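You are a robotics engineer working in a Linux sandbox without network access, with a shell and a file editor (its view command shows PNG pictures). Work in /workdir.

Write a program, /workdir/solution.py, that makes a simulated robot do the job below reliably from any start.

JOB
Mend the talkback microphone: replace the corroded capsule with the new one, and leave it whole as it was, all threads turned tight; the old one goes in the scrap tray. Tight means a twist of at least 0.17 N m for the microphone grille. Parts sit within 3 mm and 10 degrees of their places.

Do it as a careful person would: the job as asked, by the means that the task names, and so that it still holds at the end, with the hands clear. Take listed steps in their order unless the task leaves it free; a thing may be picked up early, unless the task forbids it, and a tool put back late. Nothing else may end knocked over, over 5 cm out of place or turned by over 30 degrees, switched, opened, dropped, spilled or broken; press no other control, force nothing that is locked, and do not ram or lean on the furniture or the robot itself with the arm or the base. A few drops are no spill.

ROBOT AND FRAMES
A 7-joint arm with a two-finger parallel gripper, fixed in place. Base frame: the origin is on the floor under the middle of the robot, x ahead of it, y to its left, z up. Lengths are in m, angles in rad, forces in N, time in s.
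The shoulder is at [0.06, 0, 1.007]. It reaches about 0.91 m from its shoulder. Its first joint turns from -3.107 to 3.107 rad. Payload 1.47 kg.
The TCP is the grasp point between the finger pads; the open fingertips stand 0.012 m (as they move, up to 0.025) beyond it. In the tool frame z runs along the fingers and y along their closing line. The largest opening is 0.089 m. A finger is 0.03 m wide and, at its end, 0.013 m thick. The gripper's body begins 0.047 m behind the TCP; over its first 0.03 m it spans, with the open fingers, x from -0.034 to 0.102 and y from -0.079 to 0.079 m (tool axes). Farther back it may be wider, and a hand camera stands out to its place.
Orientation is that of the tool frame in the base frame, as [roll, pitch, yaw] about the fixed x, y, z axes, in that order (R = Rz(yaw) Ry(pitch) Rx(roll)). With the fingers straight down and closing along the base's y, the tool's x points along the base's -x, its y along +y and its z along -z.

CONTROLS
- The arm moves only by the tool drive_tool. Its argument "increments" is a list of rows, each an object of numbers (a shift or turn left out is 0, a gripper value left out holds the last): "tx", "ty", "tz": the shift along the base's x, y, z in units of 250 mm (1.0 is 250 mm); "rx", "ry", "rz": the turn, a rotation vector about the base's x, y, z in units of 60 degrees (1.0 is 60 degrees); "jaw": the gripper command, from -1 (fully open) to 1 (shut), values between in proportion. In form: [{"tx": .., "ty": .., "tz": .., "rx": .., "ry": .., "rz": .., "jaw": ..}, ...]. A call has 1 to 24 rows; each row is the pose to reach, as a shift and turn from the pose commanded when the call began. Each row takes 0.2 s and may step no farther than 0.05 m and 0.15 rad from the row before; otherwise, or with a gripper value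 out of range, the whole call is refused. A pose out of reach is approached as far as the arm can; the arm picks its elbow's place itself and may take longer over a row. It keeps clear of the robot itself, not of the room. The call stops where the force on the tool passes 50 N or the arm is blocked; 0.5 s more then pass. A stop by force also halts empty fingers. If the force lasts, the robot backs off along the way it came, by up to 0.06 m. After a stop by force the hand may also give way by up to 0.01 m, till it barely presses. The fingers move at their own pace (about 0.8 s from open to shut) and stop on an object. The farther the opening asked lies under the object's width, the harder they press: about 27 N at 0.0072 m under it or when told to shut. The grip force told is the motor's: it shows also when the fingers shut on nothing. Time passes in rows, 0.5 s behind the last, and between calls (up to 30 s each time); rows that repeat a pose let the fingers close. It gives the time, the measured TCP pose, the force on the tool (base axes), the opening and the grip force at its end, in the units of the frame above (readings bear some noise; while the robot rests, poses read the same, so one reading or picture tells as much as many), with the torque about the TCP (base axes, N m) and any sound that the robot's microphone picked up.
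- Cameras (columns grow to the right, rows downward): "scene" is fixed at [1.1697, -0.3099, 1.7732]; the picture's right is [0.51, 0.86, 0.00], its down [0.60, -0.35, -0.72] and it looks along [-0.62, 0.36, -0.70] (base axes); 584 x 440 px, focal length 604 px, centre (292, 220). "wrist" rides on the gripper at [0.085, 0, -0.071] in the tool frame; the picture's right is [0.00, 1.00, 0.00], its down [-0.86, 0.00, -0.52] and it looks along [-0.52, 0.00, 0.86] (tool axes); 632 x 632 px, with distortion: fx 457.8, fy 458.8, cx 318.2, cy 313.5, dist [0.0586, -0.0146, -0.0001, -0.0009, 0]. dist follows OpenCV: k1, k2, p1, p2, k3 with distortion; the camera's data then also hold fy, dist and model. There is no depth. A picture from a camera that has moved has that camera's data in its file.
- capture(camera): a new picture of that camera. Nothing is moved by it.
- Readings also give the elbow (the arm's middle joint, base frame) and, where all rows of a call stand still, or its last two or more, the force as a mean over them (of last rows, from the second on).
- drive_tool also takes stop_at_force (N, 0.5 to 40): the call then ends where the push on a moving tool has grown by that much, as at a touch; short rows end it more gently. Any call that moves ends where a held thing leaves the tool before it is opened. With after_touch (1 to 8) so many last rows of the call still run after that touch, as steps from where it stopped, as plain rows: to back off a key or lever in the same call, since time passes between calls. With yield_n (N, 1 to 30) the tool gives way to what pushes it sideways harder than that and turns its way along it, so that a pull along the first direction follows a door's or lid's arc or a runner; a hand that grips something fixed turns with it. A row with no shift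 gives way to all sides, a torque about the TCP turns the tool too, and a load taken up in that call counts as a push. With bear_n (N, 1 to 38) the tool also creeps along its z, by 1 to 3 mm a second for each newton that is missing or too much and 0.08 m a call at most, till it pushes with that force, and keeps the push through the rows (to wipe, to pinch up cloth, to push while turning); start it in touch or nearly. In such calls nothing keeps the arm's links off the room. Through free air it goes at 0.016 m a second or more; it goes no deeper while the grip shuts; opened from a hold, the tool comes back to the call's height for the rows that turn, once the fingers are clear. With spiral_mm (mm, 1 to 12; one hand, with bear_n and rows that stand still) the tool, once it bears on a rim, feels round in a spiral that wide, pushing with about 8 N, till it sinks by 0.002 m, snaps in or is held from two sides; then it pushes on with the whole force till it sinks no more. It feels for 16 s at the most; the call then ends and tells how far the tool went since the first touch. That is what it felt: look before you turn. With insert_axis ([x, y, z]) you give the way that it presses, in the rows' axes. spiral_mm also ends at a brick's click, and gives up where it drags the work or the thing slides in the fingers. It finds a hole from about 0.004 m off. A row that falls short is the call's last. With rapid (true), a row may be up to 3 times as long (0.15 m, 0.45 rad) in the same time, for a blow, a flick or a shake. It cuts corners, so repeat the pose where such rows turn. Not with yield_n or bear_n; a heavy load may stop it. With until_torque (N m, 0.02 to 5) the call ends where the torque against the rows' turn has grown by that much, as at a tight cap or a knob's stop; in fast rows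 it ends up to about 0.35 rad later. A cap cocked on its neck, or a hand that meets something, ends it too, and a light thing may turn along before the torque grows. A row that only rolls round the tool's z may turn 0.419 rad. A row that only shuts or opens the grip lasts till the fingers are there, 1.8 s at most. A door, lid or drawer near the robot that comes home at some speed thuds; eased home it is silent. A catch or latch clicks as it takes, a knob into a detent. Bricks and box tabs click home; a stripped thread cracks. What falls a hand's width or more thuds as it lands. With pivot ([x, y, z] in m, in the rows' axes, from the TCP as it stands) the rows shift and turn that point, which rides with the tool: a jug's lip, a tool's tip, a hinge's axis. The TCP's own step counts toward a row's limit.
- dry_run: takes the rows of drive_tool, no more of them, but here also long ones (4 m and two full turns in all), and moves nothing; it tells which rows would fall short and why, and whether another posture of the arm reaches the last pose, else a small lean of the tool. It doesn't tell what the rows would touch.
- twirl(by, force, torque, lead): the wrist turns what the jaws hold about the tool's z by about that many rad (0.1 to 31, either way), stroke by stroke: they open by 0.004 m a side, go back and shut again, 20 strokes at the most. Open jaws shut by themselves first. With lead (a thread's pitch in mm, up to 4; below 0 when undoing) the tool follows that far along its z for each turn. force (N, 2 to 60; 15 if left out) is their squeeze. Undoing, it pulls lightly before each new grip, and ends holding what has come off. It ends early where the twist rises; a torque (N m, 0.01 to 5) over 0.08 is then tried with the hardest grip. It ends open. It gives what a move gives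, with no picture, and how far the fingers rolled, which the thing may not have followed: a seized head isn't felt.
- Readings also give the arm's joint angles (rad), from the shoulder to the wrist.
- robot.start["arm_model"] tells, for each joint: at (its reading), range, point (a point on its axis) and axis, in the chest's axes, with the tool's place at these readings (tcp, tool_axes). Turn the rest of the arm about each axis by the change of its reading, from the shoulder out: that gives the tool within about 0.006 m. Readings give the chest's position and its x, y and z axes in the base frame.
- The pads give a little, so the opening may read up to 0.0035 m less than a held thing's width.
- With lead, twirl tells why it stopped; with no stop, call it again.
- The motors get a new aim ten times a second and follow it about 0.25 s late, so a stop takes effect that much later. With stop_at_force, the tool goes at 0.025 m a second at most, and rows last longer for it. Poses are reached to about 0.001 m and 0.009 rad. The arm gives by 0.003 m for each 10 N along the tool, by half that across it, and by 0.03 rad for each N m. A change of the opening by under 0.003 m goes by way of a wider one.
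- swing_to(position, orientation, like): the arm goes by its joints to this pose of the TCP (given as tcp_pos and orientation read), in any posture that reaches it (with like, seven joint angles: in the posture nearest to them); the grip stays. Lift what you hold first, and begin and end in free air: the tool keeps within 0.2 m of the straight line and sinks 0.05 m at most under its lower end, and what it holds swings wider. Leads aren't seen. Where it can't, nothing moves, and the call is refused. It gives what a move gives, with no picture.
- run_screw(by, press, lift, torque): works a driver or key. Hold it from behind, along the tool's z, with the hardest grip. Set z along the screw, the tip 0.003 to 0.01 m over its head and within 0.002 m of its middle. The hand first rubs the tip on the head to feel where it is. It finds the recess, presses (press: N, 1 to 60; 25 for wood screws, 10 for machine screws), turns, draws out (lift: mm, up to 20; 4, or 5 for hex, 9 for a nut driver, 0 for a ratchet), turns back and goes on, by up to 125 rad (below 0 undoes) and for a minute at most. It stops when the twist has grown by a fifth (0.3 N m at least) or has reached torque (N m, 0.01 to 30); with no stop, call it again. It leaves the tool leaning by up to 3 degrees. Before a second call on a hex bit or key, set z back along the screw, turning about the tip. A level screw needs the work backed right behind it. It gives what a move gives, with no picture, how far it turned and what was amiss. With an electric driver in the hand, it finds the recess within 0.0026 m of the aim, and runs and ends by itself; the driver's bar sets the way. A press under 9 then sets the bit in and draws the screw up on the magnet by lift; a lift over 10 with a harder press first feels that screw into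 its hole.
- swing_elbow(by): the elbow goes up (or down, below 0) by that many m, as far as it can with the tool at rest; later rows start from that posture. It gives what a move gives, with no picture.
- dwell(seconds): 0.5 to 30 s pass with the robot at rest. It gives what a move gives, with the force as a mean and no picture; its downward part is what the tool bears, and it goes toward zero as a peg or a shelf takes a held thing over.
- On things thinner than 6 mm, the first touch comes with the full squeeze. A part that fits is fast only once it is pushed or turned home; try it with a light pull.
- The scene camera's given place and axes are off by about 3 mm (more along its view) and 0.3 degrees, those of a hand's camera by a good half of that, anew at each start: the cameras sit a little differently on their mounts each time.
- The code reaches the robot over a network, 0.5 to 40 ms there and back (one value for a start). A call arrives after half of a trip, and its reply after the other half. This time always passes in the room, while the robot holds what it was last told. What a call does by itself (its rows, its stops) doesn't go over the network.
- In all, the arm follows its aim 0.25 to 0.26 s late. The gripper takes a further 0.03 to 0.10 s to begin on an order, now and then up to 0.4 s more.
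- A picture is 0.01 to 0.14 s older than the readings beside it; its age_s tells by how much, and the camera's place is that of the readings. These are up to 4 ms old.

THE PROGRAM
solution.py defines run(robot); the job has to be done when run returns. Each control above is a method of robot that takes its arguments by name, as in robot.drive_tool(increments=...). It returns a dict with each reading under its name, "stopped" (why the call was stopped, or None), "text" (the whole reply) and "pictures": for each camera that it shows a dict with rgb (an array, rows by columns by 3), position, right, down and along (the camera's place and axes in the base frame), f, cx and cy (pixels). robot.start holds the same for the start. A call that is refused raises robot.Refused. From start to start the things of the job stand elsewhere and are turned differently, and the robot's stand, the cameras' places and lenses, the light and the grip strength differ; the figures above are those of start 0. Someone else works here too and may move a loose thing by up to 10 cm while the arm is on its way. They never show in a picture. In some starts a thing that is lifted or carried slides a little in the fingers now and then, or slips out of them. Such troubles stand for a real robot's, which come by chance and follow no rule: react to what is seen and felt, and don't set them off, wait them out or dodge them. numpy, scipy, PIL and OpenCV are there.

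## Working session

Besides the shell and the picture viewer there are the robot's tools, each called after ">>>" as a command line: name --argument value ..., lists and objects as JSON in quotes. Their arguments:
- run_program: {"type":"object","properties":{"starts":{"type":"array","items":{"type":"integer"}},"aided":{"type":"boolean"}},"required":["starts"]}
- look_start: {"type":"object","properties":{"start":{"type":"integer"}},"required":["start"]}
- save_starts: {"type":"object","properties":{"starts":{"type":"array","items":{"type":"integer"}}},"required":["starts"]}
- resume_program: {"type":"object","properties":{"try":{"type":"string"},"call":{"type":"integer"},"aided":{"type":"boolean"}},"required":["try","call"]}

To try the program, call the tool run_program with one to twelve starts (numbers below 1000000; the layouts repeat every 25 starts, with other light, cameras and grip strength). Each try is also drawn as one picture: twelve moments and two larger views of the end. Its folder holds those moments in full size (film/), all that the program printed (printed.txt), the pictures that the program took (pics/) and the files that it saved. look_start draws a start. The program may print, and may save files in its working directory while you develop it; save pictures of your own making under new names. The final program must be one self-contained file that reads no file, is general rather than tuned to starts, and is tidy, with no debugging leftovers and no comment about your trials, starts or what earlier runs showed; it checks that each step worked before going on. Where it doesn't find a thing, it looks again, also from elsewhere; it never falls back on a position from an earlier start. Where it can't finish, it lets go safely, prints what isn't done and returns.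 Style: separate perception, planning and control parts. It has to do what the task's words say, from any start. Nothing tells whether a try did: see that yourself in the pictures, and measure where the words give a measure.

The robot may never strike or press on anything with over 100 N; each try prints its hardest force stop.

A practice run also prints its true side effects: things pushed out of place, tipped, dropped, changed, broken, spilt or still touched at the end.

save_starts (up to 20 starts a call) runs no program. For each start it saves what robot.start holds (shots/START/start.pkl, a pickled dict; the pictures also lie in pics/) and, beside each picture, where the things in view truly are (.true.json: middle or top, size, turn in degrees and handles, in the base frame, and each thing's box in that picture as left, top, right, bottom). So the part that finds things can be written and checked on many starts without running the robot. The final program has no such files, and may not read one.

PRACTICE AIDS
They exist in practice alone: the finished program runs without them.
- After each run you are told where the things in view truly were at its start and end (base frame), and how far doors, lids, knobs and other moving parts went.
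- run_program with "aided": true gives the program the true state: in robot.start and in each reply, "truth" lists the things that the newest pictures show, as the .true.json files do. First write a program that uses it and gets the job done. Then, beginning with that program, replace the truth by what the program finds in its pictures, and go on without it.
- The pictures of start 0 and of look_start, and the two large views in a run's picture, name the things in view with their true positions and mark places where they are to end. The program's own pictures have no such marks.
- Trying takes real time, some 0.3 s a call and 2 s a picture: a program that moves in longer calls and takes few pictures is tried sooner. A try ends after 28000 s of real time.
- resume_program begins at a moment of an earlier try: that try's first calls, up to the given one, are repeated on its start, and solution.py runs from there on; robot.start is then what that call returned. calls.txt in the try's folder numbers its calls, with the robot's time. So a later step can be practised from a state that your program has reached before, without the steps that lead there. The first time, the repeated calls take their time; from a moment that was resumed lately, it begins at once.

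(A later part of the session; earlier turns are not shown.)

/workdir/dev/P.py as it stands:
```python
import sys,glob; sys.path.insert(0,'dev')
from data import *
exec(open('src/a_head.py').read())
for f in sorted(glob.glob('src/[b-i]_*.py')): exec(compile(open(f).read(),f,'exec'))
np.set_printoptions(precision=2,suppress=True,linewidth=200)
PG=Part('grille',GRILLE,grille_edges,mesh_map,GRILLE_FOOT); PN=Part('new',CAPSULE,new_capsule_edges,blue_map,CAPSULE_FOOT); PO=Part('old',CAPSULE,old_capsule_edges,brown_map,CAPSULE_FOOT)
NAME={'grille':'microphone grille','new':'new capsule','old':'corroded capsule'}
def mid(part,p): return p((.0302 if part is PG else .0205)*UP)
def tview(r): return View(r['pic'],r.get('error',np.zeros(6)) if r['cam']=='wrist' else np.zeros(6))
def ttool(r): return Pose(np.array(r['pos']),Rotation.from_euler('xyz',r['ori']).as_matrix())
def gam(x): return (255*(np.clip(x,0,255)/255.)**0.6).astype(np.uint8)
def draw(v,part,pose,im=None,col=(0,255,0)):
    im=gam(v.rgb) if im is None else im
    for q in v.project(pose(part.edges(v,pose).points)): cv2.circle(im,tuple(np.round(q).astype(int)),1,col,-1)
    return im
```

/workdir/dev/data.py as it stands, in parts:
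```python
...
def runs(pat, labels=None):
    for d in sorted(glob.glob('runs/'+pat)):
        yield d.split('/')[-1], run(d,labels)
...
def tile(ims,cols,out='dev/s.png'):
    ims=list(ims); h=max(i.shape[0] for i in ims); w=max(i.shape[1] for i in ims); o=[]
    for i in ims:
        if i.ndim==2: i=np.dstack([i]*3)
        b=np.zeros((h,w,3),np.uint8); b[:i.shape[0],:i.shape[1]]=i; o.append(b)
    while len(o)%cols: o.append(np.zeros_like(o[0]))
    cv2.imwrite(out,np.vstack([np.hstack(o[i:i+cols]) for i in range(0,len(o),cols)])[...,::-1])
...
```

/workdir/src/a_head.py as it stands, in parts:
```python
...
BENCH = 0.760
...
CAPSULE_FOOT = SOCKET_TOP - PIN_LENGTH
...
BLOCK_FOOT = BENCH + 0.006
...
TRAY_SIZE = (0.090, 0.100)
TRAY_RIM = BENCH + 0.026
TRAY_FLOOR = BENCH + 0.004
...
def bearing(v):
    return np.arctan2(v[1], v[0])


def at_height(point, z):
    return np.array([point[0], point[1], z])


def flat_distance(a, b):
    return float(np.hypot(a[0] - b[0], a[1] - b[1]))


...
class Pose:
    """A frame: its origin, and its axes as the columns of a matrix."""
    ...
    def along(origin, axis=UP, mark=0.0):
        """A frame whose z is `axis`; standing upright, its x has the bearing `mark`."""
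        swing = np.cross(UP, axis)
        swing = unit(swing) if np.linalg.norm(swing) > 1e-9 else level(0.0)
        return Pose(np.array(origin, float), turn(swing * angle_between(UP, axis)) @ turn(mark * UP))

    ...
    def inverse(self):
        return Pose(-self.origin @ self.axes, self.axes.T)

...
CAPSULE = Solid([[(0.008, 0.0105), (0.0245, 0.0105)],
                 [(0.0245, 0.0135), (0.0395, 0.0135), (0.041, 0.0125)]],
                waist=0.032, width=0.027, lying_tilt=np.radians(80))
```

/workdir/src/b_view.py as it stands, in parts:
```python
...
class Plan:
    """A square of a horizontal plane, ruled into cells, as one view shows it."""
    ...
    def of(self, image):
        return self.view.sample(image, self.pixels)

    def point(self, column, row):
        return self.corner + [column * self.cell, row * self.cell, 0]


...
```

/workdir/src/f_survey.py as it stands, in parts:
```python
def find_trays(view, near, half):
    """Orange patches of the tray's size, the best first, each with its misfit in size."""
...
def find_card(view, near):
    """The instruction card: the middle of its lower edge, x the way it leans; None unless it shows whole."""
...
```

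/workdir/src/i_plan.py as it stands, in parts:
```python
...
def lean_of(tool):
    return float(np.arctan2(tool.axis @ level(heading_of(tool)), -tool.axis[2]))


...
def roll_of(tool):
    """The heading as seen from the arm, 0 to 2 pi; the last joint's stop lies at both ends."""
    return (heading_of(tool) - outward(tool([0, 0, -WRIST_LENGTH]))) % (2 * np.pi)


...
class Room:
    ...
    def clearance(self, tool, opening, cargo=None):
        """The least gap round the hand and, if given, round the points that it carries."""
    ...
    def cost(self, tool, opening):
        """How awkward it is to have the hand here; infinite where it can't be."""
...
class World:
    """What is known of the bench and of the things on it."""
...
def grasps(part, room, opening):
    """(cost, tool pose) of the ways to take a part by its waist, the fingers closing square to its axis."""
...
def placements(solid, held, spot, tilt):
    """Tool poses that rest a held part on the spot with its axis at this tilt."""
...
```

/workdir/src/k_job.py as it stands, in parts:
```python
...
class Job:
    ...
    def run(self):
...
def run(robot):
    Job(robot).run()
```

```bash
cd /workdir && cat src/e_solids.py src/f_survey.py src/g_calib.py; cat dev/tr.sh; cat dev/data.py; dev/tr.sh 029_start13 | tail -40
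```

```text
SURE = 1.1


def outline_edges(view, pose, solid, spacing=3.0):
    """The edges of a turned part's outline, evenly spread."""
    hulls = []
    for piece in solid.pieces:
        points = solid.rings(piece, 64)
        pixels = view.project(pose(points)).astype(np.float32)
        ring = cv2.convexHull(pixels, returnPoints=False).ravel()
        hulls.append((points[np.append(ring, ring[0])], pixels[np.append(ring, ring[0])]))
    parts = []
    for points, pixels in hulls:
        sides = np.diff(pixels, axis=0)
        way = np.append(0, np.cumsum(np.linalg.norm(sides, axis=1)))
        stops = np.linspace(0, way[-1], max(12, int(way[-1] / spacing)), endpoint=False)
        side = np.searchsorted(way, stops, 'right') - 1
        points = np.stack([np.interp(stops, way, points[:, k]) for k in range(3)], 1)
        normals = unit(sides[side][:, ::-1] * [1, -1] + 1e-9)
        beyond = view.project(pose(points)) + 0.7 * normals
        bare = [all(cv2.pointPolygonTest(other, (float(x), float(y)), False) < 0
                    for _, other in hulls if other is not pixels) for x, y in beyond]
        parts.append(Edges(points, normals, np.zeros(len(points), int)).only(np.array(bare)))
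    return Edges.join(parts)


def grille_edges(view, pose):
    """The grille's outline and the near side of the bright rim of its band."""
    rim = circle_edges(view, pose, GRILLE_RIM[0] * UP, GRILLE_RIM[1], RIDGE, 160)
    spokes = unit(rim.points * [1, 1, 0]) @ pose.axes.T
    facing = (spokes * unit(view.origin - pose(rim.points))).sum(1) > 0.1
    return Edges.join([outline_edges(view, pose, GRILLE), rim.only(facing)])


def old_capsule_edges(view, pose):
    return outline_edges(view, pose, CAPSULE, 2.0)


def new_capsule_edges(view, pose):
    """The new capsule's outline and, where it shows, the border of its yellow face."""
    face = circle_edges(view, pose, CAPSULE_LENGTH * UP, FACE_RADIUS, 0, 48)
    showing = unit(view.origin - pose(face.points)) @ pose.axis > 0.15
    return Edges.join([outline_edges(view, pose, CAPSULE, 2.0), face.only(showing)])


def mesh_map(view, near):
    """Where the picture shows grey metal with many small holes."""
    warm, yellow = view.hues
    pitch = view.pixels_for(0.0033, near)
    size = 2 * int(max(pitch / 2, 2)) + 1
    holes = cv2.morphologyEx(blur(view.shade, 0.6), cv2.MORPH_BLACKHAT, np.ones((size, size)))
    lines = np.maximum(*(cv2.morphologyEx(holes, cv2.MORPH_OPEN, np.ones(shape))
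                         for shape in ((1, 2 * size), (2 * size, 1))))
    density = blur(ramp(holes - lines, 0.06, 0.3), pitch)
    return ramp(density, 0.02, 0.14) * ramp(warm, 0.55, 0.35) * ramp(yellow, 0.65, 0.45)


def blue_map(view, near):
    """Where the picture shows the new capsule's blue, or yellow next to it."""
    warm, yellow = view.hues
    cast = np.clip(np.median(warm + yellow), -0.2, 0.3)
    blue = ramp(cast - warm - yellow, 0.35, 0.65)
    beside = ndimage.maximum_filter(blur(blue, 1.0), int(view.pixels_for(0.03, near)))
    return np.maximum(blue, ramp(yellow, 0.35, 0.55) * ramp(warm, 0.5, 0.35) * beside)


def brown_map(view, near):
    """Where the picture shows the corroded capsule's brown, or verdigris next to it."""
    warm, yellow = view.hues
    brown = ramp(yellow, 0.25, 0.45) * ramp(warm, 0.12, 0.22) * ramp(warm, 0.7, 0.55)
    beside = ndimage.maximum_filter(blur(brown, 1.0), int(view.pixels_for(0.015, near)))
    return np.maximum(brown, ramp(warm, 0.05, -0.1) * ramp(yellow, -0.05, 0.05) * beside)


@dataclass(eq=False)
class Part:
    """A loose part: its shape, how it shows, the height of its foot when fitted, and its pose if that is known."""
    name: str
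    solid: Solid
    edges: object
    material: object
    home: float
    pose: Pose = None
    last_seen: np.ndarray = None

    @property
    def waist(self):
        return self.pose(self.solid.waist * UP)


def outline_scores(view, material, pose, edges, shifts):
    """For each shift of a part, how well its outline lies on edges and frames its material."""
    edges = edges.only(edges.sign != RIDGE)
    edges = edges.only(slice(None, None, max(1, len(edges.sign) // 60)))
    pixels = view.project(pose(edges.points) + shifts[:, None])
    slope = view.sample(view.slope, pixels)
    across, power = (slope * edges.normals).sum(2) ** 2, (slope ** 2).sum(2)
    score = (2 * across - power) / (power + 0.02 ** 2)
    if material is not None:
        middle = pixels.mean(1, keepdims=True)
        for scale, weight in ((0.4, 0.5), (0.8, 0.5), (1.3, -0.8)):
            score += weight * view.sample(material, middle + scale * (pixels - middle))
    return (score * view.holds(pixels)).mean(1)


def grid(half, step, first=level(0.0), second=level(np.pi / 2)):
    """Shifts in the plane of two directions."""
    steps = np.arange(-round(half / step), round(half / step) + 1) * step
    return (steps[:, None, None] * first + steps[None, :, None] * second).reshape(-1, 3)


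def best_fit(views, part, poses, shifts, freedom, frame=np.eye(3), material=True, finalists=4):
    """The best pose of a part among these poses and shifts, refined, with its score."""
    pivot = part.solid.waist * UP
    maps = [part.material(view, poses[0].origin) if material else None for view in views]

    def scores(pose, offsets):
        return np.mean([outline_scores(view, found, pose, part.edges(view, pose), offsets)
                        for view, found in zip(views, maps)], 0)

    options = []
    for pose in poses:
        score = scores(pose, shifts)
        options.append((score.max(), pose.shifted(shifts[score.argmax()])))
    size = views[0].pixels_for(part.solid.width, poses[0].origin)
    reaches = [reach for reach in (8, 5) if reach < size / 15] + [3, 3, 2, 2]
    fits = [fit_edges(pose, views, part.edges, freedom, reaches, int(np.clip(size / 30, 1, 5)), frame, pivot, 0.3)
            for _, pose in sorted(options, key=lambda option: -option[0])[:finalists]]
    return max(((pose, float(scores(pose, np.zeros((1, 3)))[0]) / 2 + support) for pose, support in fits),
               key=lambda fit: fit[1])


def attitudes(solid, spot):
    """The ways in which a part can rest on this spot."""
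    tilted = [np.cos(solid.lying_tilt) * UP + np.sin(solid.lying_tilt) * level(k * np.pi / 8) for k in range(16)]
    return [solid.resting(Pose.along(spot, axis), spot) for axis in [UP, -UP] + tilted]


def find_part(view, part, near, half):
    """Poses in which the part may rest on the bench round `near`, the best first, with scores."""
    width = part.solid.width
    plan = Plan(view, at_height(near, BENCH + 0.025), half, 0.003)
    material = plan.of(part.material(view, at_height(near, BENCH))) * plan.seen
    patch = blur(material, width / 4 / plan.cell) - 0.8 * blur(material, width / plan.cell)
    found = []
    for column, row, value in peaks(patch, int(width / plan.cell) + 1, 5):
        if value > 0.12:
            poses = attitudes(part.solid, at_height(plan.point(column, row), BENCH))
            found.append(best_fit([view], part, poses, grid(0.02, 0.002),
                                  [0.003, 0.003, 0.002, 0.05, 0.05, 0.2]))
    return sorted(found, key=lambda fit: -fit[1])


def fit_resting(views, part, near):
    """The part from close pictures, lying or standing on the bench or on something low: (pose, score)."""
    shifts = np.concatenate([grid(0.02, 0.002) + z * UP for z in (0, 0.006, 0.012)])
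    return best_fit(views, part, attitudes(part.solid, at_height(near, BENCH)), shifts,
                    [0.003, 0.003, 0.003, 0.08, 0.08, 0.2], finalists=8)


def fit_mounted(view, part, foot):
    """The part on top of the microphone, home or not: (pose, score)."""
    poses = [Pose.along(at_height(foot, part.home + rise)) for rise in np.arange(0, 0.0121, 0.002)]
    return best_fit([view], part, poses, np.zeros((1, 3)), [0.0004, 0.0004, 0.002, 0.005, 0.005, 0], finalists=3)


def fit_again(view, part):
    """The part close to its last pose; None where it has gone, or lies another way."""
    shifts = grid(0.012, 0.0015)
    pose, score = best_fit([view], part, [part.pose], shifts, [0.003, 0.003, 0.0005, 0.005, 0.005, 0.1])
    spot = at_height(part.waist, part.pose(part.solid.skin())[:, 2].min())
    others = [other for other in attitudes(part.solid, spot) if angle_between(other.axis, pose.axis) > 0.8]
    rival = best_fit([view], part, others, shifts, [0.003, 0.003, 0.0005, 0.005, 0.005, 0.1])[1]
    return pose if score > max(SURE, rival - 0.1) else None


def measure_held(view, part, tool, held):
    """How a part that last sat as `held` in the tool's frame sits now; None where that doesn't show."""
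    pose = tool * held
    waist = pose(part.solid.waist * UP)
    freedom = [0.002, 0.0005, 0.002, 0.01, 0.03, 0.01]
    best, score = best_fit([view], part, [pose], np.zeros((1, 3)), freedom, tool.axes, material=False)
    for angle in (0, -0.1, 0.1, -0.25, 0.25):
        slid, rival = best_fit([view], part, [pose.turned(angle * tool.axes[:, 1], waist)],
                               grid(0.014, 0.0007, tool.axes[:, 0], tool.axes[:, 2]), freedom, tool.axes,
                               material=False)
        rival -= 0.05 + 0.5 * angle_between(slid.axis, pose.axis)
        if rival > score:
            best, score = slid, rival
    return tool.inverse() * best if score > 0.7 else None


def find_trays(view, near, half):
    """Orange patches of the tray's size, the best first, each with its misfit in size."""
    warm, yellow = view.hues
    plan = Plan(view, at_height(near, TRAY_RIM), half, 0.002)
    found = []
    for threshold in (0.25, 0.35, 0.5, 0.65):
        orange = (plan.of(((warm > threshold) & (yellow > 0.15)).astype(np.float32)) > 0.5) & plan.seen
        orange = cv2.morphologyEx(orange.astype(np.uint8), cv2.MORPH_OPEN, np.ones((2, 2)))
        for contour in cv2.findContours(orange, cv2.RETR_EXTERNAL, cv2.CHAIN_APPROX_SIMPLE)[0]:
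            middle, sides, angle = cv2.minAreaRect(contour)
            size = np.sort(sides) * plan.cell
            if size[0] < 0.07 or size[1] > 0.14 or cv2.contourArea(contour) < 0.6 * sides[0] * sides[1]:
                continue
            mark = np.radians(angle + (0 if sides[0] < sides[1] else 90))
            found.append((Pose.along(at_height(plan.point(*middle), BENCH), UP, mark),
                          float(np.abs(size - TRAY_SIZE).sum())))
    return sorted(found, key=lambda item: item[1])


def find_bases(view, near, half):
    """Places where a bright disc of the base's size shows, the best first, with scores."""
    plan = Plan(view, at_height(near, BASE_TOP), half, 0.0025)
    down, right = np.gradient(blur(plan.of(view.shade), 1.0))
    slope = -(right + 1j * down)
    strength = plan.seen * np.abs(slope) / (np.abs(slope) + 0.02)
    span = np.arange(-int(BASE_RADIUS / plan.cell) - 4, int(BASE_RADIUS / plan.cell) + 5)
    spokes = span[None] + 1j * span[:, None]
    ring = np.exp(-0.5 * ((np.abs(spokes) - BASE_RADIUS / plan.cell) / 0.8) ** 2)
    score = 0
    for order, part in itertools.product((1, 2, 3, 4), (np.cos, np.sin)):
        score = score + cv2.filter2D((strength * part(order * np.angle(slope))).astype(np.float32), -1,
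                                     ring * part(order * np.angle(spokes)) / ring.sum() / 4,
                                     borderType=cv2.BORDER_CONSTANT)
    return [(at_height(plan.point(column, row), BENCH), value) for column, row, value in peaks(score, 21, 4)]


def card_edges(view, pose):
    corners = view.project(pose(CARD_CORNERS))
    along = np.linspace(0.05, 0.95, 30)[:, None]
    sides = []
    for k in range(4):
        normal = unit(corners[k] - corners[k - 1])[::-1] * [1, -1]
        normal *= np.sign(normal @ (corners[k] - corners.mean(0)))
        sides.append(Edges(CARD_CORNERS[k - 1] + along * (CARD_CORNERS[k] - CARD_CORNERS[k - 1]),
                           np.tile(normal, (len(along), 1)), np.zeros(len(along), int)))
    return Edges.join(sides)


def find_card(view, near):
    """The instruction card: the middle of its lower edge, x the way it leans; None unless it shows whole."""
    warm, yellow = view.hues
    light = cv2.morphologyEx(view.shade, cv2.MORPH_CLOSE, np.ones((5, 5)))
    bench = np.median(Plan(view, at_height(near, BENCH), 0.12, 0.005).of(view.shade))
    pale = ramp(light - bench, 0.3, 0.7) * ramp(yellow, 0.6, 0.45) * ramp(warm, 0.5, 0.35)
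    middle = CARD_CORNERS.mean(0)
    rim = np.concatenate([np.linspace(CARD_CORNERS[k - 1], CARD_CORNERS[k], 4, endpoint=False) for k in range(4)])
    probes = middle + np.concatenate([(rim - middle) * scale for scale in (0.4, 0.85, 1.25)])
    weights = np.repeat([0.5, 0.5, -0.8], len(rim)) / len(rim)
    places = Plan(view, at_height(near, BENCH), 0.3, 0.01).points.reshape(-1, 3)
    options = []
    for mark in bearing(near - view.origin) + np.radians(np.arange(-70, 71, 10)):
        pixels = view.project(places[:, None] + probes @ turn(mark * UP).T)
        score = (view.sample(pale, pixels) * view.holds(pixels)) @ weights
        options.append((score.max(), Pose.along(places[score.argmax()], UP, mark)))
    fits = [fit_edges(pose, [view], card_edges, [0.01, 0.01, 0, 0, 0, 0.1], (14, 10, 6, 3), width=4, swell=2)
            for score, pose in sorted(options, key=lambda option: -option[0])[:3] if score > 0.4]
    pose, support = max(fits, key=lambda fit: fit[1], default=(None, 0))
    return pose if support > 0.4 and view.holds(view.project(pose(CARD_CORNERS)), -10).all() else None


class BenchMap:
    """Where the bench lies bare round the microphone, and where it ends."""

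    def __init__(self, view, centre, hidden):
        self.plan = plan = Plan(view, at_height(centre, BENCH), 0.5, 0.003)
        warm, yellow = (plan.of(blur(hue, 1.5)) for hue in view.hues)
        shade = plan.of(blur(view.shade, 1.2))
        seen = plan.seen & (plan.of(hidden.astype(np.float32)) == 0)
        reach = np.linalg.norm(plan.points - at_height(centre, BENCH), axis=2)
        around = seen & (reach > BASE_RADIUS + 0.01) & (reach < BASE_RADIUS + 0.05)
        plain = (seen & (np.hypot(*np.gradient(blur(shade, 0.8))) < 0.085)
                 & (shade < np.median(shade[around]) + 0.75)
                 & (warm < np.median(warm[around]) + 0.2) & (yellow < np.median(yellow[around]) + 0.25))
        patches = ndimage.label(ndimage.binary_opening(plain, iterations=2))[0]
        shares = np.bincount(patches[around]) / around.sum()
        self.bare = np.isin(patches, np.nonzero(shares[1:] > 0.04)[0] + 1)
        specks = ndimage.binary_fill_holes(self.bare) & ~self.bare
        self.bare |= specks & ~ndimage.binary_propagation(ndimage.binary_erosion(specks, iterations=2), mask=specks)
        top = np.zeros(plain.shape, np.uint8)
        cells = np.argwhere(self.bare | (reach < BASE_RADIUS))[:, ::-1].astype(np.int32)
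        self.border = cv2.convexHull(cells)[:, 0]
        cv2.fillConvexPoly(top, self.border, 1)
        self.top = top > 0
        self.room = ndimage.distance_transform_edt(self.bare) * plan.cell
        self.inland = ndimage.distance_transform_edt(self.top) * plan.cell


class Calibration:
    """Learns how the wrist camera really sits from landmarks of known height, seen from several sides."""
    SPREAD = np.array([0.002, 0.002, 0.003, 0.003, 0.003, 0.002])

    def __init__(self):
        self.error = np.zeros(6)
        self.sightings = []

    def learn(self, sightings, height, depth_doubt):
        """Take in sightings (view, measured point) of one landmark; returns its place."""
        number = 1 + max((sighting[0] for sighting in self.sightings), default=-1)
        for view, point in sightings:
            self.sightings.append((number, height, depth_doubt, view.stated_origin, view.stated_axes,
                                   view.axes @ (point - view.origin)))
        start = np.append(self.error / self.SPREAD, np.zeros(2 * number + 2))
        fit = least_squares(self._misses, start, loss='soft_l1').x
        self.error = fit[:6] * self.SPREAD
        return at_height(self._landmark(number, fit), height)

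    def _landmark(self, number, unknowns):
        origin, axes, local = next(sighting for sighting in self.sightings if sighting[0] == number)[3:]
        return (origin + local @ axes)[:2] + 0.001 * unknowns[6 + 2 * number:8 + 2 * number]

    def _misses(self, unknowns):
        error = unknowns[:6] * self.SPREAD
        misses = [unknowns[:6]]
        for number, height, depth_doubt, origin, axes, local in self.sightings:
            miss = origin + (error[:3] + turn(error[3:]) @ local) @ axes - at_height(self._landmark(number, unknowns), height)
            ray = unit(local @ axes)
            depth = miss @ ray
            misses += [(miss - depth * ray) / 0.0002, [depth / depth_doubt]]
        return np.concatenate(misses)

#!/bin/bash
sed 's/drive_tool/dt/; s/stop_at_force/saf/; s/the force on the tool changed.*/force/; s/ \[[-0-9. ]*\]  / /; s/ cal \[.*//; s/ lean -\?0.0[01]//; s/stopped in //' runs/$1/trace.txt | grep -v '^ > sight\|^ > measure_held' | cut -c1-${W:-170}
import glob, pickle, json, numpy as np, cv2
def load(f):
    d=json.load(open(f.replace('.png','.json'))); d['rgb']=cv2.imread(f)[...,::-1].copy(); d['file']=f; return d
def fix(r):
    from scipy.spatial.transform import Rotation as R
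    if r['cam']=='wrist': r['pic']['position']=np.array(r['pos'])+R.from_euler('xyz',r['ori']).apply([.085,0,-.071])
def run(d, labels=None):
    fs=sorted(glob.glob(d+'/pics/*.png'))[2:]; log=pickle.load(open(d+'/log.pkl','rb')); out=[]
    for f,r in zip(fs,log):
        if labels is None or r['label'] in labels:
            r=dict(r); r['pic']=load(f); fix(r); r['T']={t['name']:t for t in r.get('truth') or []}; out.append(r)
    return out
def runs(pat, labels=None):
    for d in sorted(glob.glob('runs/'+pat)):
        yield d.split('/')[-1], run(d,labels)
def shots(n=40):
    for s in range(n):
        d=pickle.load(open(f'shots/{s}/start.pkl','rb'))
        T={t['name']:t for t in json.load(open(f'shots/{s}/pics/000_scene.true.json'))['things']}
        yield s,d,T
def tile(ims,cols,out='dev/s.png'):
    ims=list(ims); h=max(i.shape[0] for i in ims); w=max(i.shape[1] for i in ims); o=[]
    for i in ims:
        if i.ndim==2: i=np.dstack([i]*3)
        b=np.zeros((h,w,3),np.uint8); b[:i.shape[0],:i.shape[1]]=i; o.append(b)
    while len(o)%cols: o.append(np.zeros_like(o[0]))
    cv2.imwrite(out,np.vstack([np.hstack(o[i:i+cols]) for i in range(0,len(o),cols)])[...,::-1])
def rec(d,k):
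    """record of 'pic k' in trace.txt"""
    return run('runs/'+d)[k-2]
def tview(r): return View(r['pic'],r['error'] if r['cam']=='wrist' else np.zeros(6))
   67 dt 3 {'bear_n': 6} [566.7 256.8 896.9] roll 0.55 F [-2.8, -0.8, 6.1] Tz 0.04 w 0.0495   
   70 dt 13 {'until_torque': 0.2, 'bear_n': 6} [566.5 257.3 897.8] roll 5.73 F [-3.2, -2.0, 7.6] Tz -0.04 w 0.0495 
   72 dt 1  [566.5 257.2 897.7] roll 5.73 F [0.0, 0.5, -0.6] Tz -0.01 w 0.0647   
   75 dt 13  [566.9 257.2 892.9] roll 0.55 F [0.0, 0.3, 0.6] Tz 0.01 w 0.0647 
   76 dt 1  [565.4 257.4 896.5] roll 0.55 F [0.1, 0.1, 0.3] Tz 0.0 w 0.0647   
   76 dt 1  [566.8 256.5 896.3] roll 0.55 F [-0.1, -0.9, -0.3] Tz 0.04 w 0.0647   
   78 dt 1  [567.  256.6 896.5] roll 0.55 F [0.1, -0.8, -0.8] Tz 0.01 w 0.0496   
   79 dt 3 {'bear_n': 6} [567.  256.6 896.5] roll 0.55 F [-2.8, -0.9, 5.7] Tz -0.03 w 0.0496   
   83 dt 13 {'until_torque': 0.2, 'bear_n': 6} [567.  257.4 897. ] roll 5.74 F [-0.6, 0.3, 5.4] Tz -0.02 w 0.0496 
   83 dt 1  [567.1 257.3 897. ] roll 5.74 F [-2.3, 0.3, 5.0] Tz -0.02 w 0.0496   
   85 dt 6 {'saf': 8} [566.2 256.8 907. ] roll 5.74 F [-0.3, -0.1, 0.3] Tz -0.01 w 0.0496 
   wrench [ 0.2 -0.6 -0.2] 0.010
   90 dt 10 {'saf': 8} [567.2 257.2 947.9] roll 5.74 F [-0.8, 0.2, -0.3] Tz 0.01 w 0.0496 
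   95 dt 22  [538.  212.4 967. ] roll 3.44 F [0.1, -1.0, -0.5] Tz -0.01 w 0.0496 
   100 dt 21  [505.4 171.1 967.2] roll 1.03 F [0.6, -0.9, -0.2] Tz -0.04 w 0.0496 
   105 dt 22 {'saf': 8} [504.9 170.3 858.1] roll 1.03 F [-0.4, -0.2, 0.7] Tz -0.01 w 0.0496 
   107 dt 7 {'saf': 8} [504.4 170.  823.8] roll 1.04 F [-0.1, -0.1, -0.3] Tz -0.01 w 0.0496 
   108 dt 1  [505.  171.6 815. ] roll 1.03 F [0.1, -0.4, -1.2] Tz 0.01 w 0.0496   
   110 dt 13 {'saf': 3} [504.4 170.9 799.7] roll 1.03 F [0.4, 0.5, 0.2] Tz -0.03 w 0.0496 row 10: force
   111 dt 1  [504.8 171.7 799.5] roll 1.03 F [-0.4, 0.2, 0.2] Tz 0.02 w 0.0692   
   114 dt 10 {'saf': 9} [505.8 172.2 850.2] roll 1.03 F [0.7, 0.7, 0.3] Tz 0.03 w 0.0692 
 > confirm grille
   pic 7
 < confirm at [505. 171. 760.] tilt 0.7 err [-0.3  0.5  0.2] tilt* 0 dyaw 60
== scrap corroded capsule
 !  scrap there is no way to take the corroded capsule
   119 dt 1  [505.7 172.  849.8] roll 1.03 F [0.5, 0.5, 0.4] Tz 0.0 w 0.0845   
   122 dt 12 {'saf': 12} [506.  171.3 910.5] roll 1.03 F [0.5, 0.6, 0.0] Tz 0.01 w 0.0845 
== scrap corroded capsule
 !  scrap there is no way to take the corroded capsule
   125 dt 8 {'saf': 12} [505.6 172.  949.2] roll 1.03 F [0.8, 0.1, 0.3] Tz -0.01 w 0.0845 
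== scrap corroded capsule
 !  scrap there is no way to take the corroded capsule
== scrap corroded capsule
 !  scrap there is no way to take the corroded capsule
== scrap corroded capsule
 !  scrap there is no way to take the corroded capsule
== scrap corroded capsule
 !  scrap there is no way to take the corroded capsule
   132 dt 6 {'saf': 12} [505.2 171.7 980.2] roll 1.03 F [-0.2, 0.4, 0.1] Tz -0.02 w 0.0845 
```

```bash
cd /workdir && cat > dev/t13.py <<'E'
exec(open('dev/P.py').read())
R=run('runs/029_start13')
w=World()
for r in R: print(r['label'],r['cam'],r['pos'],{k:(np.round(t['centre'],3),t.get('yaw')) for k,t in r['T'].items()} if r is R[1] else '')
v=tview(R[1])
w.foot=np.array([.567,.257,BENCH])
w.card=find_card(v,w.foot); w.tray=find_trays(v,w.foot,.35)[0][0]
print(w.card and (w.card.origin,np.degrees(bearing(w.card.axes[:,0]))), w.tray.origin)
w.block=np.array([.589,.379,BENCH]); w.new.pose=Pose.along(at_height(w.block,BLOCK_FOOT))
w.grille.pose=Pose.along([.505,.171,BENCH]); w.old.pose=Pose.along(at_height(w.foot,CAPSULE_FOOT))
room=w.room(w.old); op=.049
g=grasps(w.old,room,op); print(len(g))
for c,t in g[:1]+g[-1:]:
    held=t.inverse()*w.old.pose
    for tool in placements(CAPSULE,held,at_height(w.tray.origin,TRAY_FLOOR),0):
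        print('%.2f %.2f'%(roll_of(tool),lean_of(tool)),room.cost(tool,op),'%.4f'%room.clearance(tool,op))
tile([gam(tview(r).rgb) for r in R[:2]]+[gam(tview(R[-1]).rgb)],3)
E
python3 dev/t13.py
```

```text
survey scene [0.33 0.15 1.13] Traceback (most recent call last):
  File "/workdir/dev/t13.py", line 4, in <module>
    for r in R: print(r['label'],r['cam'],r['pos'],{k:(np.round(t['centre'],3),t.get('yaw')) for k,t in r['T'].items()} if r is R[1] else '')
                                                                ~^^^^^^^^^^
KeyError: 'centre'
```

View /workdir/dev/s.png

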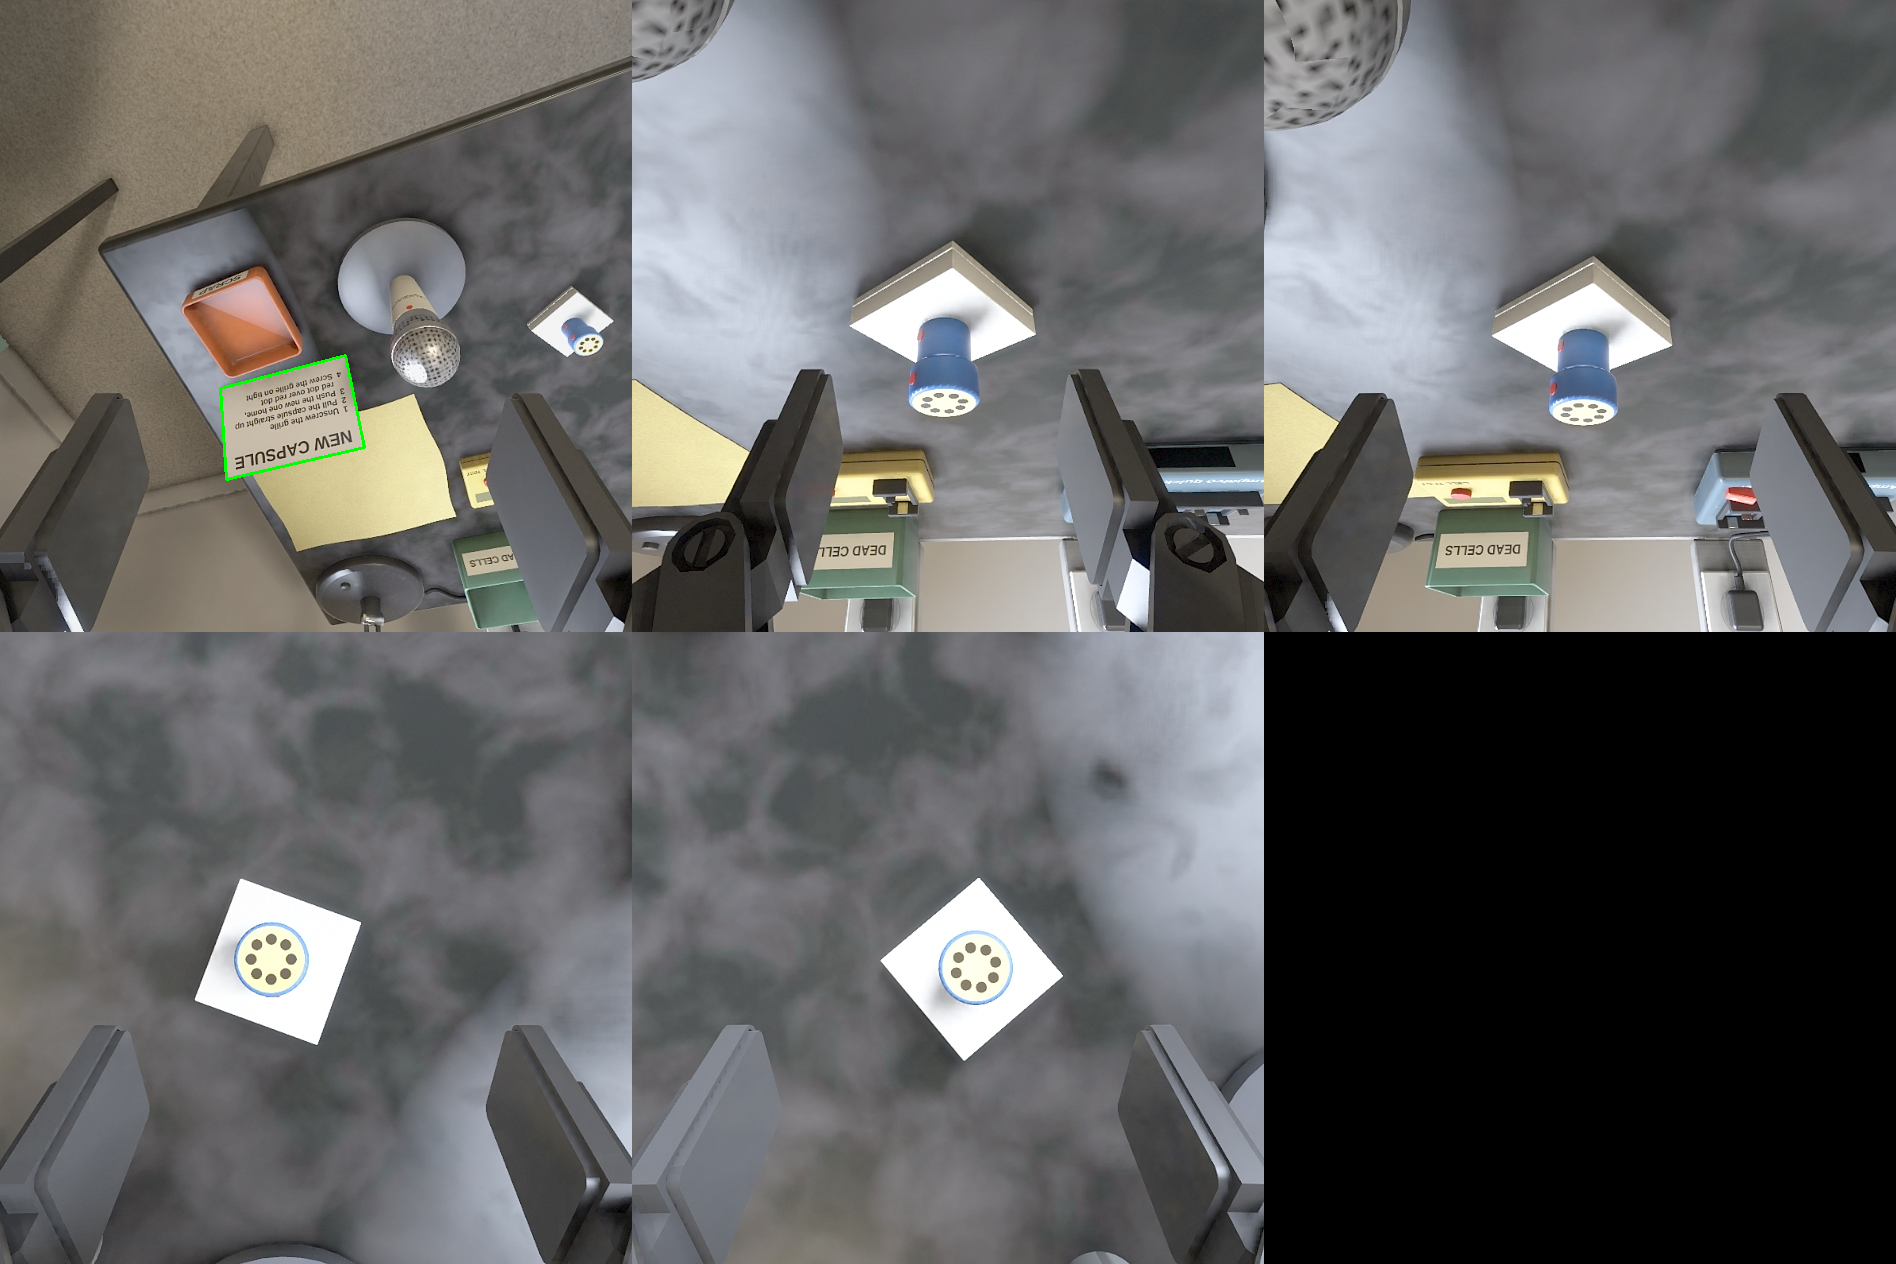

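```bash
cd /workdir && sed -i "s/^for r in R: print.*$/print([(r['label'],r['cam']) for r in R])/" dev/t13.py && python3 dev/t13.py
```

```text
[('survey', 'scene'), ('survey', 'wrist'), ('survey', 'wrist'), ('survey', 'wrist'), ('take_off', 'wrist'), ('take_off', 'wrist')]
(array([0.65, 0.12, 0.76]), np.float64(-0.39771668817895484)) [0.87 0.33 0.76]
118
5.90 0.00 inf 0.0000
6.07 0.00 inf 0.0000
6.25 0.00 inf 0.0000
0.14 0.00 inf 0.0000
0.31 0.00 inf 0.0000
0.49 0.00 inf 0.0000
0.66 0.00 inf 0.0000
0.84 0.00 inf 0.0000
1.01 0.00 inf 0.0000
1.18 0.00 inf 0.0000
1.36 0.00 inf 0.0000
1.53 0.00 inf 0.0000
1.71 0.00 inf 0.0000
1.88 0.00 inf 0.0000
2.06 0.00 inf 0.0000
2.23 0.00 inf 0.0000
2.41 0.00 inf 0.0000
2.58 0.00 inf 0.0000
2.75 0.00 inf 0.0000
2.93 0.00 inf 0.0000
3.10 0.00 inf 0.0000
3.28 0.00 inf 0.0000
3.45 0.00 inf 0.0000
3.63 0.00 inf 0.0000
3.80 0.00 inf 0.0000
3.98 0.00 inf 0.0000
4.15 0.00 inf 0.0000
4.33 0.00 inf 0.0000
4.50 0.00 inf 0.0000
4.67 0.00 inf 0.0000
4.85 0.00 inf 0.0000
5.02 0.00 inf 0.0000
5.20 0.00 inf 0.0000
5.37 0.00 inf 0.0000
5.55 0.00 inf 0.0000
5.72 0.00 inf 0.0000
5.95 -0.60 inf 0.0115
6.10 -0.60 inf 0.0102
6.25 -0.60 inf 0.0099
0.12 -0.60 inf 0.0107
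0.27 -0.60 inf 0.0107
0.42 -0.60 inf 0.0078
0.57 -0.60 inf 0.0000
0.73 -0.60 inf 0.0000
0.88 -0.60 inf 0.0000
1.04 -0.60 inf 0.0000
1.20 -0.60 inf 0.0000
1.37 -0.60 inf 0.0000
1.54 -0.60 inf 0.0000
1.72 -0.60 inf 0.0000
1.90 -0.60 inf 0.0000
2.09 -0.60 inf 0.0028
2.28 -0.60 inf 0.0099
2.48 -0.60 inf 0.0102
2.68 -0.60 inf 0.0115
2.89 -0.60 inf 0.0102
3.10 -0.60 inf 0.0094
3.31 -0.60 inf 0.0000
3.51 -0.60 inf 0.0000
3.72 -0.60 inf 0.0000
3.92 -0.60 inf 0.0000
4.11 -0.60 inf 0.0000
4.30 -0.60 inf 0.0000
4.49 -0.60 inf 0.0000
4.67 -0.60 inf 0.0000
4.84 -0.60 inf 0.0000
5.01 -0.60 inf 0.0000
5.17 -0.60 inf 0.0078
5.33 -0.60 inf 0.0107
5.49 -0.60 inf 0.0107
5.65 -0.60 inf 0.0099
5.80 -0.60 inf 0.0102
```

View /workdir/dev/s.png

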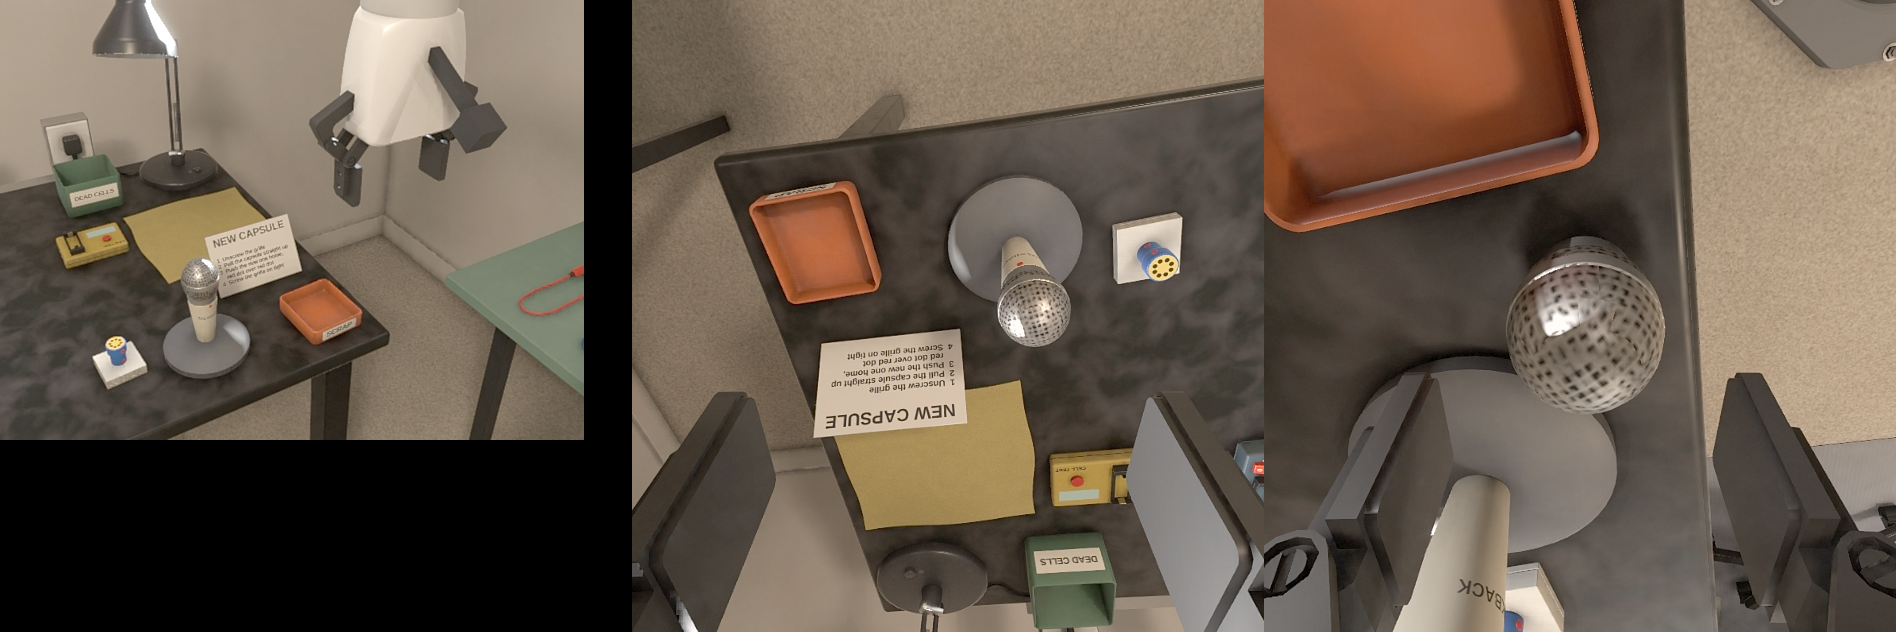

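```bash
cd /workdir && cat >> dev/t13.py <<'E'
print([(np.round(t.origin,3),round(m,4)) for t,m in find_trays(v,w.foot,.35)])
print(R[1]['truth'])
E
python3 dev/t13.py | tail -2
```

```text
[(array([0.87, 0.33, 0.76]), 0.006), (array([0.54, 0.08, 0.76]), 0.0127), (array([0.54, 0.08, 0.76]), 0.016), (array([0.54, 0.08, 0.76]), 0.0174), (array([0.54, 0.08, 0.76]), 0.0203)]
[{'name': 'talkback microphone', 'centre': [0.567, 0.257, 0.812], 'size': [0.124, 0.124, 0.105], 'yaw': -78.0, 'tilt': 0, 'foot_top_z': [0.76, 0.865]}, {'name': 'new capsule', 'centre': [0.589, 0.379, 0.786], 'size': [0.027, 0.027, 0.041], 'yaw': -66.0, 'tilt': 0, 'foot_top_z': [0.766, 0.807]}, {'name': 'microphone grille', 'centre': [0.567, 0.257, 0.884], 'size': [0.05, 0.05, 0.06], 'yaw': -78.0, 'tilt': 0, 'foot_top_z': [0.854, 0.915]}, {'name': 'talk scrap', 'top': [0.543, 0.079, 0.764], 'size': [0.084, 0.094], 'yaw': -87.0}, {'name': 'scrap tray', 'centre': [0.543, 0.079, 0.773], 'size': [0.09, 0.1, 0.026], 'yaw': -87.0, 'tilt': 0, 'foot_top_z': [0.76, 0.786]}, {'name': 'white capsule block', 'centre': [0.589, 0.379, 0.767], 'size': [0.056, 0.056, 0.014], 'yaw': -86.0, 'tilt': 0, 'foot_top_z': [0.76, 0.774]}]
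```

```bash
cd /workdir && ls runs | tr '\n' ' ' | cut -c1-3000; cat > dev/ttray.py <<'E'
exec(open('dev/P.py').read())
import collections
def cands(view, near, half):
    warm, yellow = view.hues
    plan = Plan(view, at_height(near, TRAY_RIM), half, 0.002)
    W,Y=plan.of(warm),plan.of(yellow)
    found = []
    for threshold in (0.25, 0.35, 0.5, 0.65):
        orange = (plan.of(((warm > threshold) & (yellow > 0.15)).astype(np.float32)) > 0.5) & plan.seen
        orange = cv2.morphologyEx(orange.astype(np.uint8), cv2.MORPH_OPEN, np.ones((2, 2)))
        for contour in cv2.findContours(orange, cv2.RETR_EXTERNAL, cv2.CHAIN_APPROX_SIMPLE)[0]:
            middle, sides, angle = cv2.minAreaRect(contour)
            size = np.sort(sides) * plan.cell
            if size[0] < 0.07 or size[1] > 0.14 or cv2.contourArea(contour) < 0.6 * sides[0] * sides[1]:
                continue
            m=np.zeros(orange.shape,np.uint8); cv2.drawContours(m,[contour],0,1,-1); m=(m&orange)>0
            found.append((plan.point(*middle), float(np.abs(size - TRAY_SIZE).sum()), np.median(W[m]), np.median(Y[m]),threshold))
    return found
T=[];F=[]
for name,R in runs('0[12]*'):
    for k,r in enumerate(R):
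        if 'scrap tray' not in r['T'] or r['label'] not in('survey','scrap','search'): continue
        if r['cam']=='wrist' and r['pos'][2]<.93: continue
        t=np.array(r['T']['scrap tray']['centre']); v=tview(r)
        for p,mis,w,y,th in cands(v,t,.45):
            (T if flat_distance(p,t)<.02 else F).append((name,k+2,r['cam'],mis,w,y,th,flat_distance(p,t)))
a=np.array([t[3:] for t in T if t[3]<.025]); print(len(a),np.percentile(a[:,1],[0,1,5,50,100]),np.percentile(a[:,2],[0,1,5,50,100]),np.percentile(a[:,1]/a[:,2],[0,1,5,50,100]))
for f in F:
    if f[3]<.04: print(f[:3],np.array(f[3:]))
E
time python3 dev/ttray.py
```

```text
002_start1 004_start1 005_start1 006_start1 007_start1 008_start1 009_start1 010_start1 011_start1 012_start18 013_start0 013_start1 013_start10 013_start11 013_start13 013_start2 013_start3 013_start5 013_start6 013_start7 013_start8 013_start9 014_start7 015_start2 016_start0 016_start12 016_start18 016_start21 016_start22 016_start4 017_start0 017_start12 017_start18 017_start22 017_start4 018_start10 018_start14 018_start18 018_start19 018_start22 018_start4 019_start14 019_start15 019_start18 019_start22 019_start23 019_start24 020_start14 021_start14 022_start14 023_start22 024_start22 025_start23 026_start23 027_start1 027_start14 027_start18 027_start3 027_start5 027_start6 028_start14 029_start11 029_start13 029_start16 029_start17 029_start2 029_start20 029_start5 029_start7 029_start8 029_start9 Traceback (most recent call last):
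  File "/workdir/dev/ttray.py", line 20, in <module>
    for name,R in runs('0[12]*'):
                  ~~~~^^^^^^^^^^
  File "/workdir/dev/data.py", line 15, in runs
    yield d.split('/')[-1], run(d,labels)
                            ~~~^^^^^^^^^^
  File "/workdir/dev/data.py", line 8, in run
    fs=sorted(glob.glob(d+'/pics/*.png'))[2:]; log=pickle.load(open(d+'/log.pkl','rb')); out=[]
                                                               ~~~~^^^^^^^^^^^^^^^^^^^
FileNotFoundError: [Errno 2] No such file or directory: 'runs/010_start1/log.pkl'

real	0m0.628s
user	0m0.700s
sys	0m0.106s
```

```bash
cd /workdir && sed -i "s/    for d in sorted(glob.glob('runs\/'+pat)):/    for d in sorted(x for x in glob.glob('runs\/'+pat) if glob.glob(x+'\/log.pkl')):/" dev/data.py && time python3 dev/ttray.py
```

```text
688 [0.51 0.6  0.63 0.73 0.84] [0.25 0.28 0.3  0.47 0.61] [1.26 1.29 1.36 1.56 2.29]
('018_start14', 26, 'wrist') [0.03 0.73 0.42 0.25 0.02]
('018_start14', 26, 'wrist') [0.03 0.73 0.43 0.35 0.02]
('018_start14', 26, 'wrist') [0.03 0.74 0.43 0.5  0.02]
('018_start14', 44, 'wrist') [0.04 0.73 0.42 0.25 0.02]
('018_start14', 44, 'wrist') [0.02 0.73 0.43 0.35 0.02]
('018_start14', 44, 'wrist') [0.03 0.73 0.43 0.5  0.02]
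('018_start14', 53, 'wrist') [0.03 0.73 0.43 0.25 0.02]
('018_start14', 53, 'wrist') [0.03 0.73 0.43 0.35 0.02]
('018_start14', 53, 'wrist') [0.03 0.74 0.44 0.5  0.02]
('018_start14', 62, 'wrist') [0.03 0.73 0.42 0.25 0.02]
('018_start14', 62, 'wrist') [0.03 0.74 0.43 0.35 0.02]
('018_start14', 62, 'wrist') [0.03 0.74 0.44 0.5  0.02]
('018_start4', 8, 'wrist') [0.04 0.74 0.45 0.65 0.02]
('027_start6', 3, 'wrist') [0.02 0.27 0.85 0.25 0.39]
('029_start13', 3, 'wrist') [0.01 0.31 0.83 0.25 0.42]
('029_start5', 9, 'wrist') [0.03 0.31 0.5  0.25 0.13]
real	0m42.735s
user	0m42.175s
sys	0m3.536s
```

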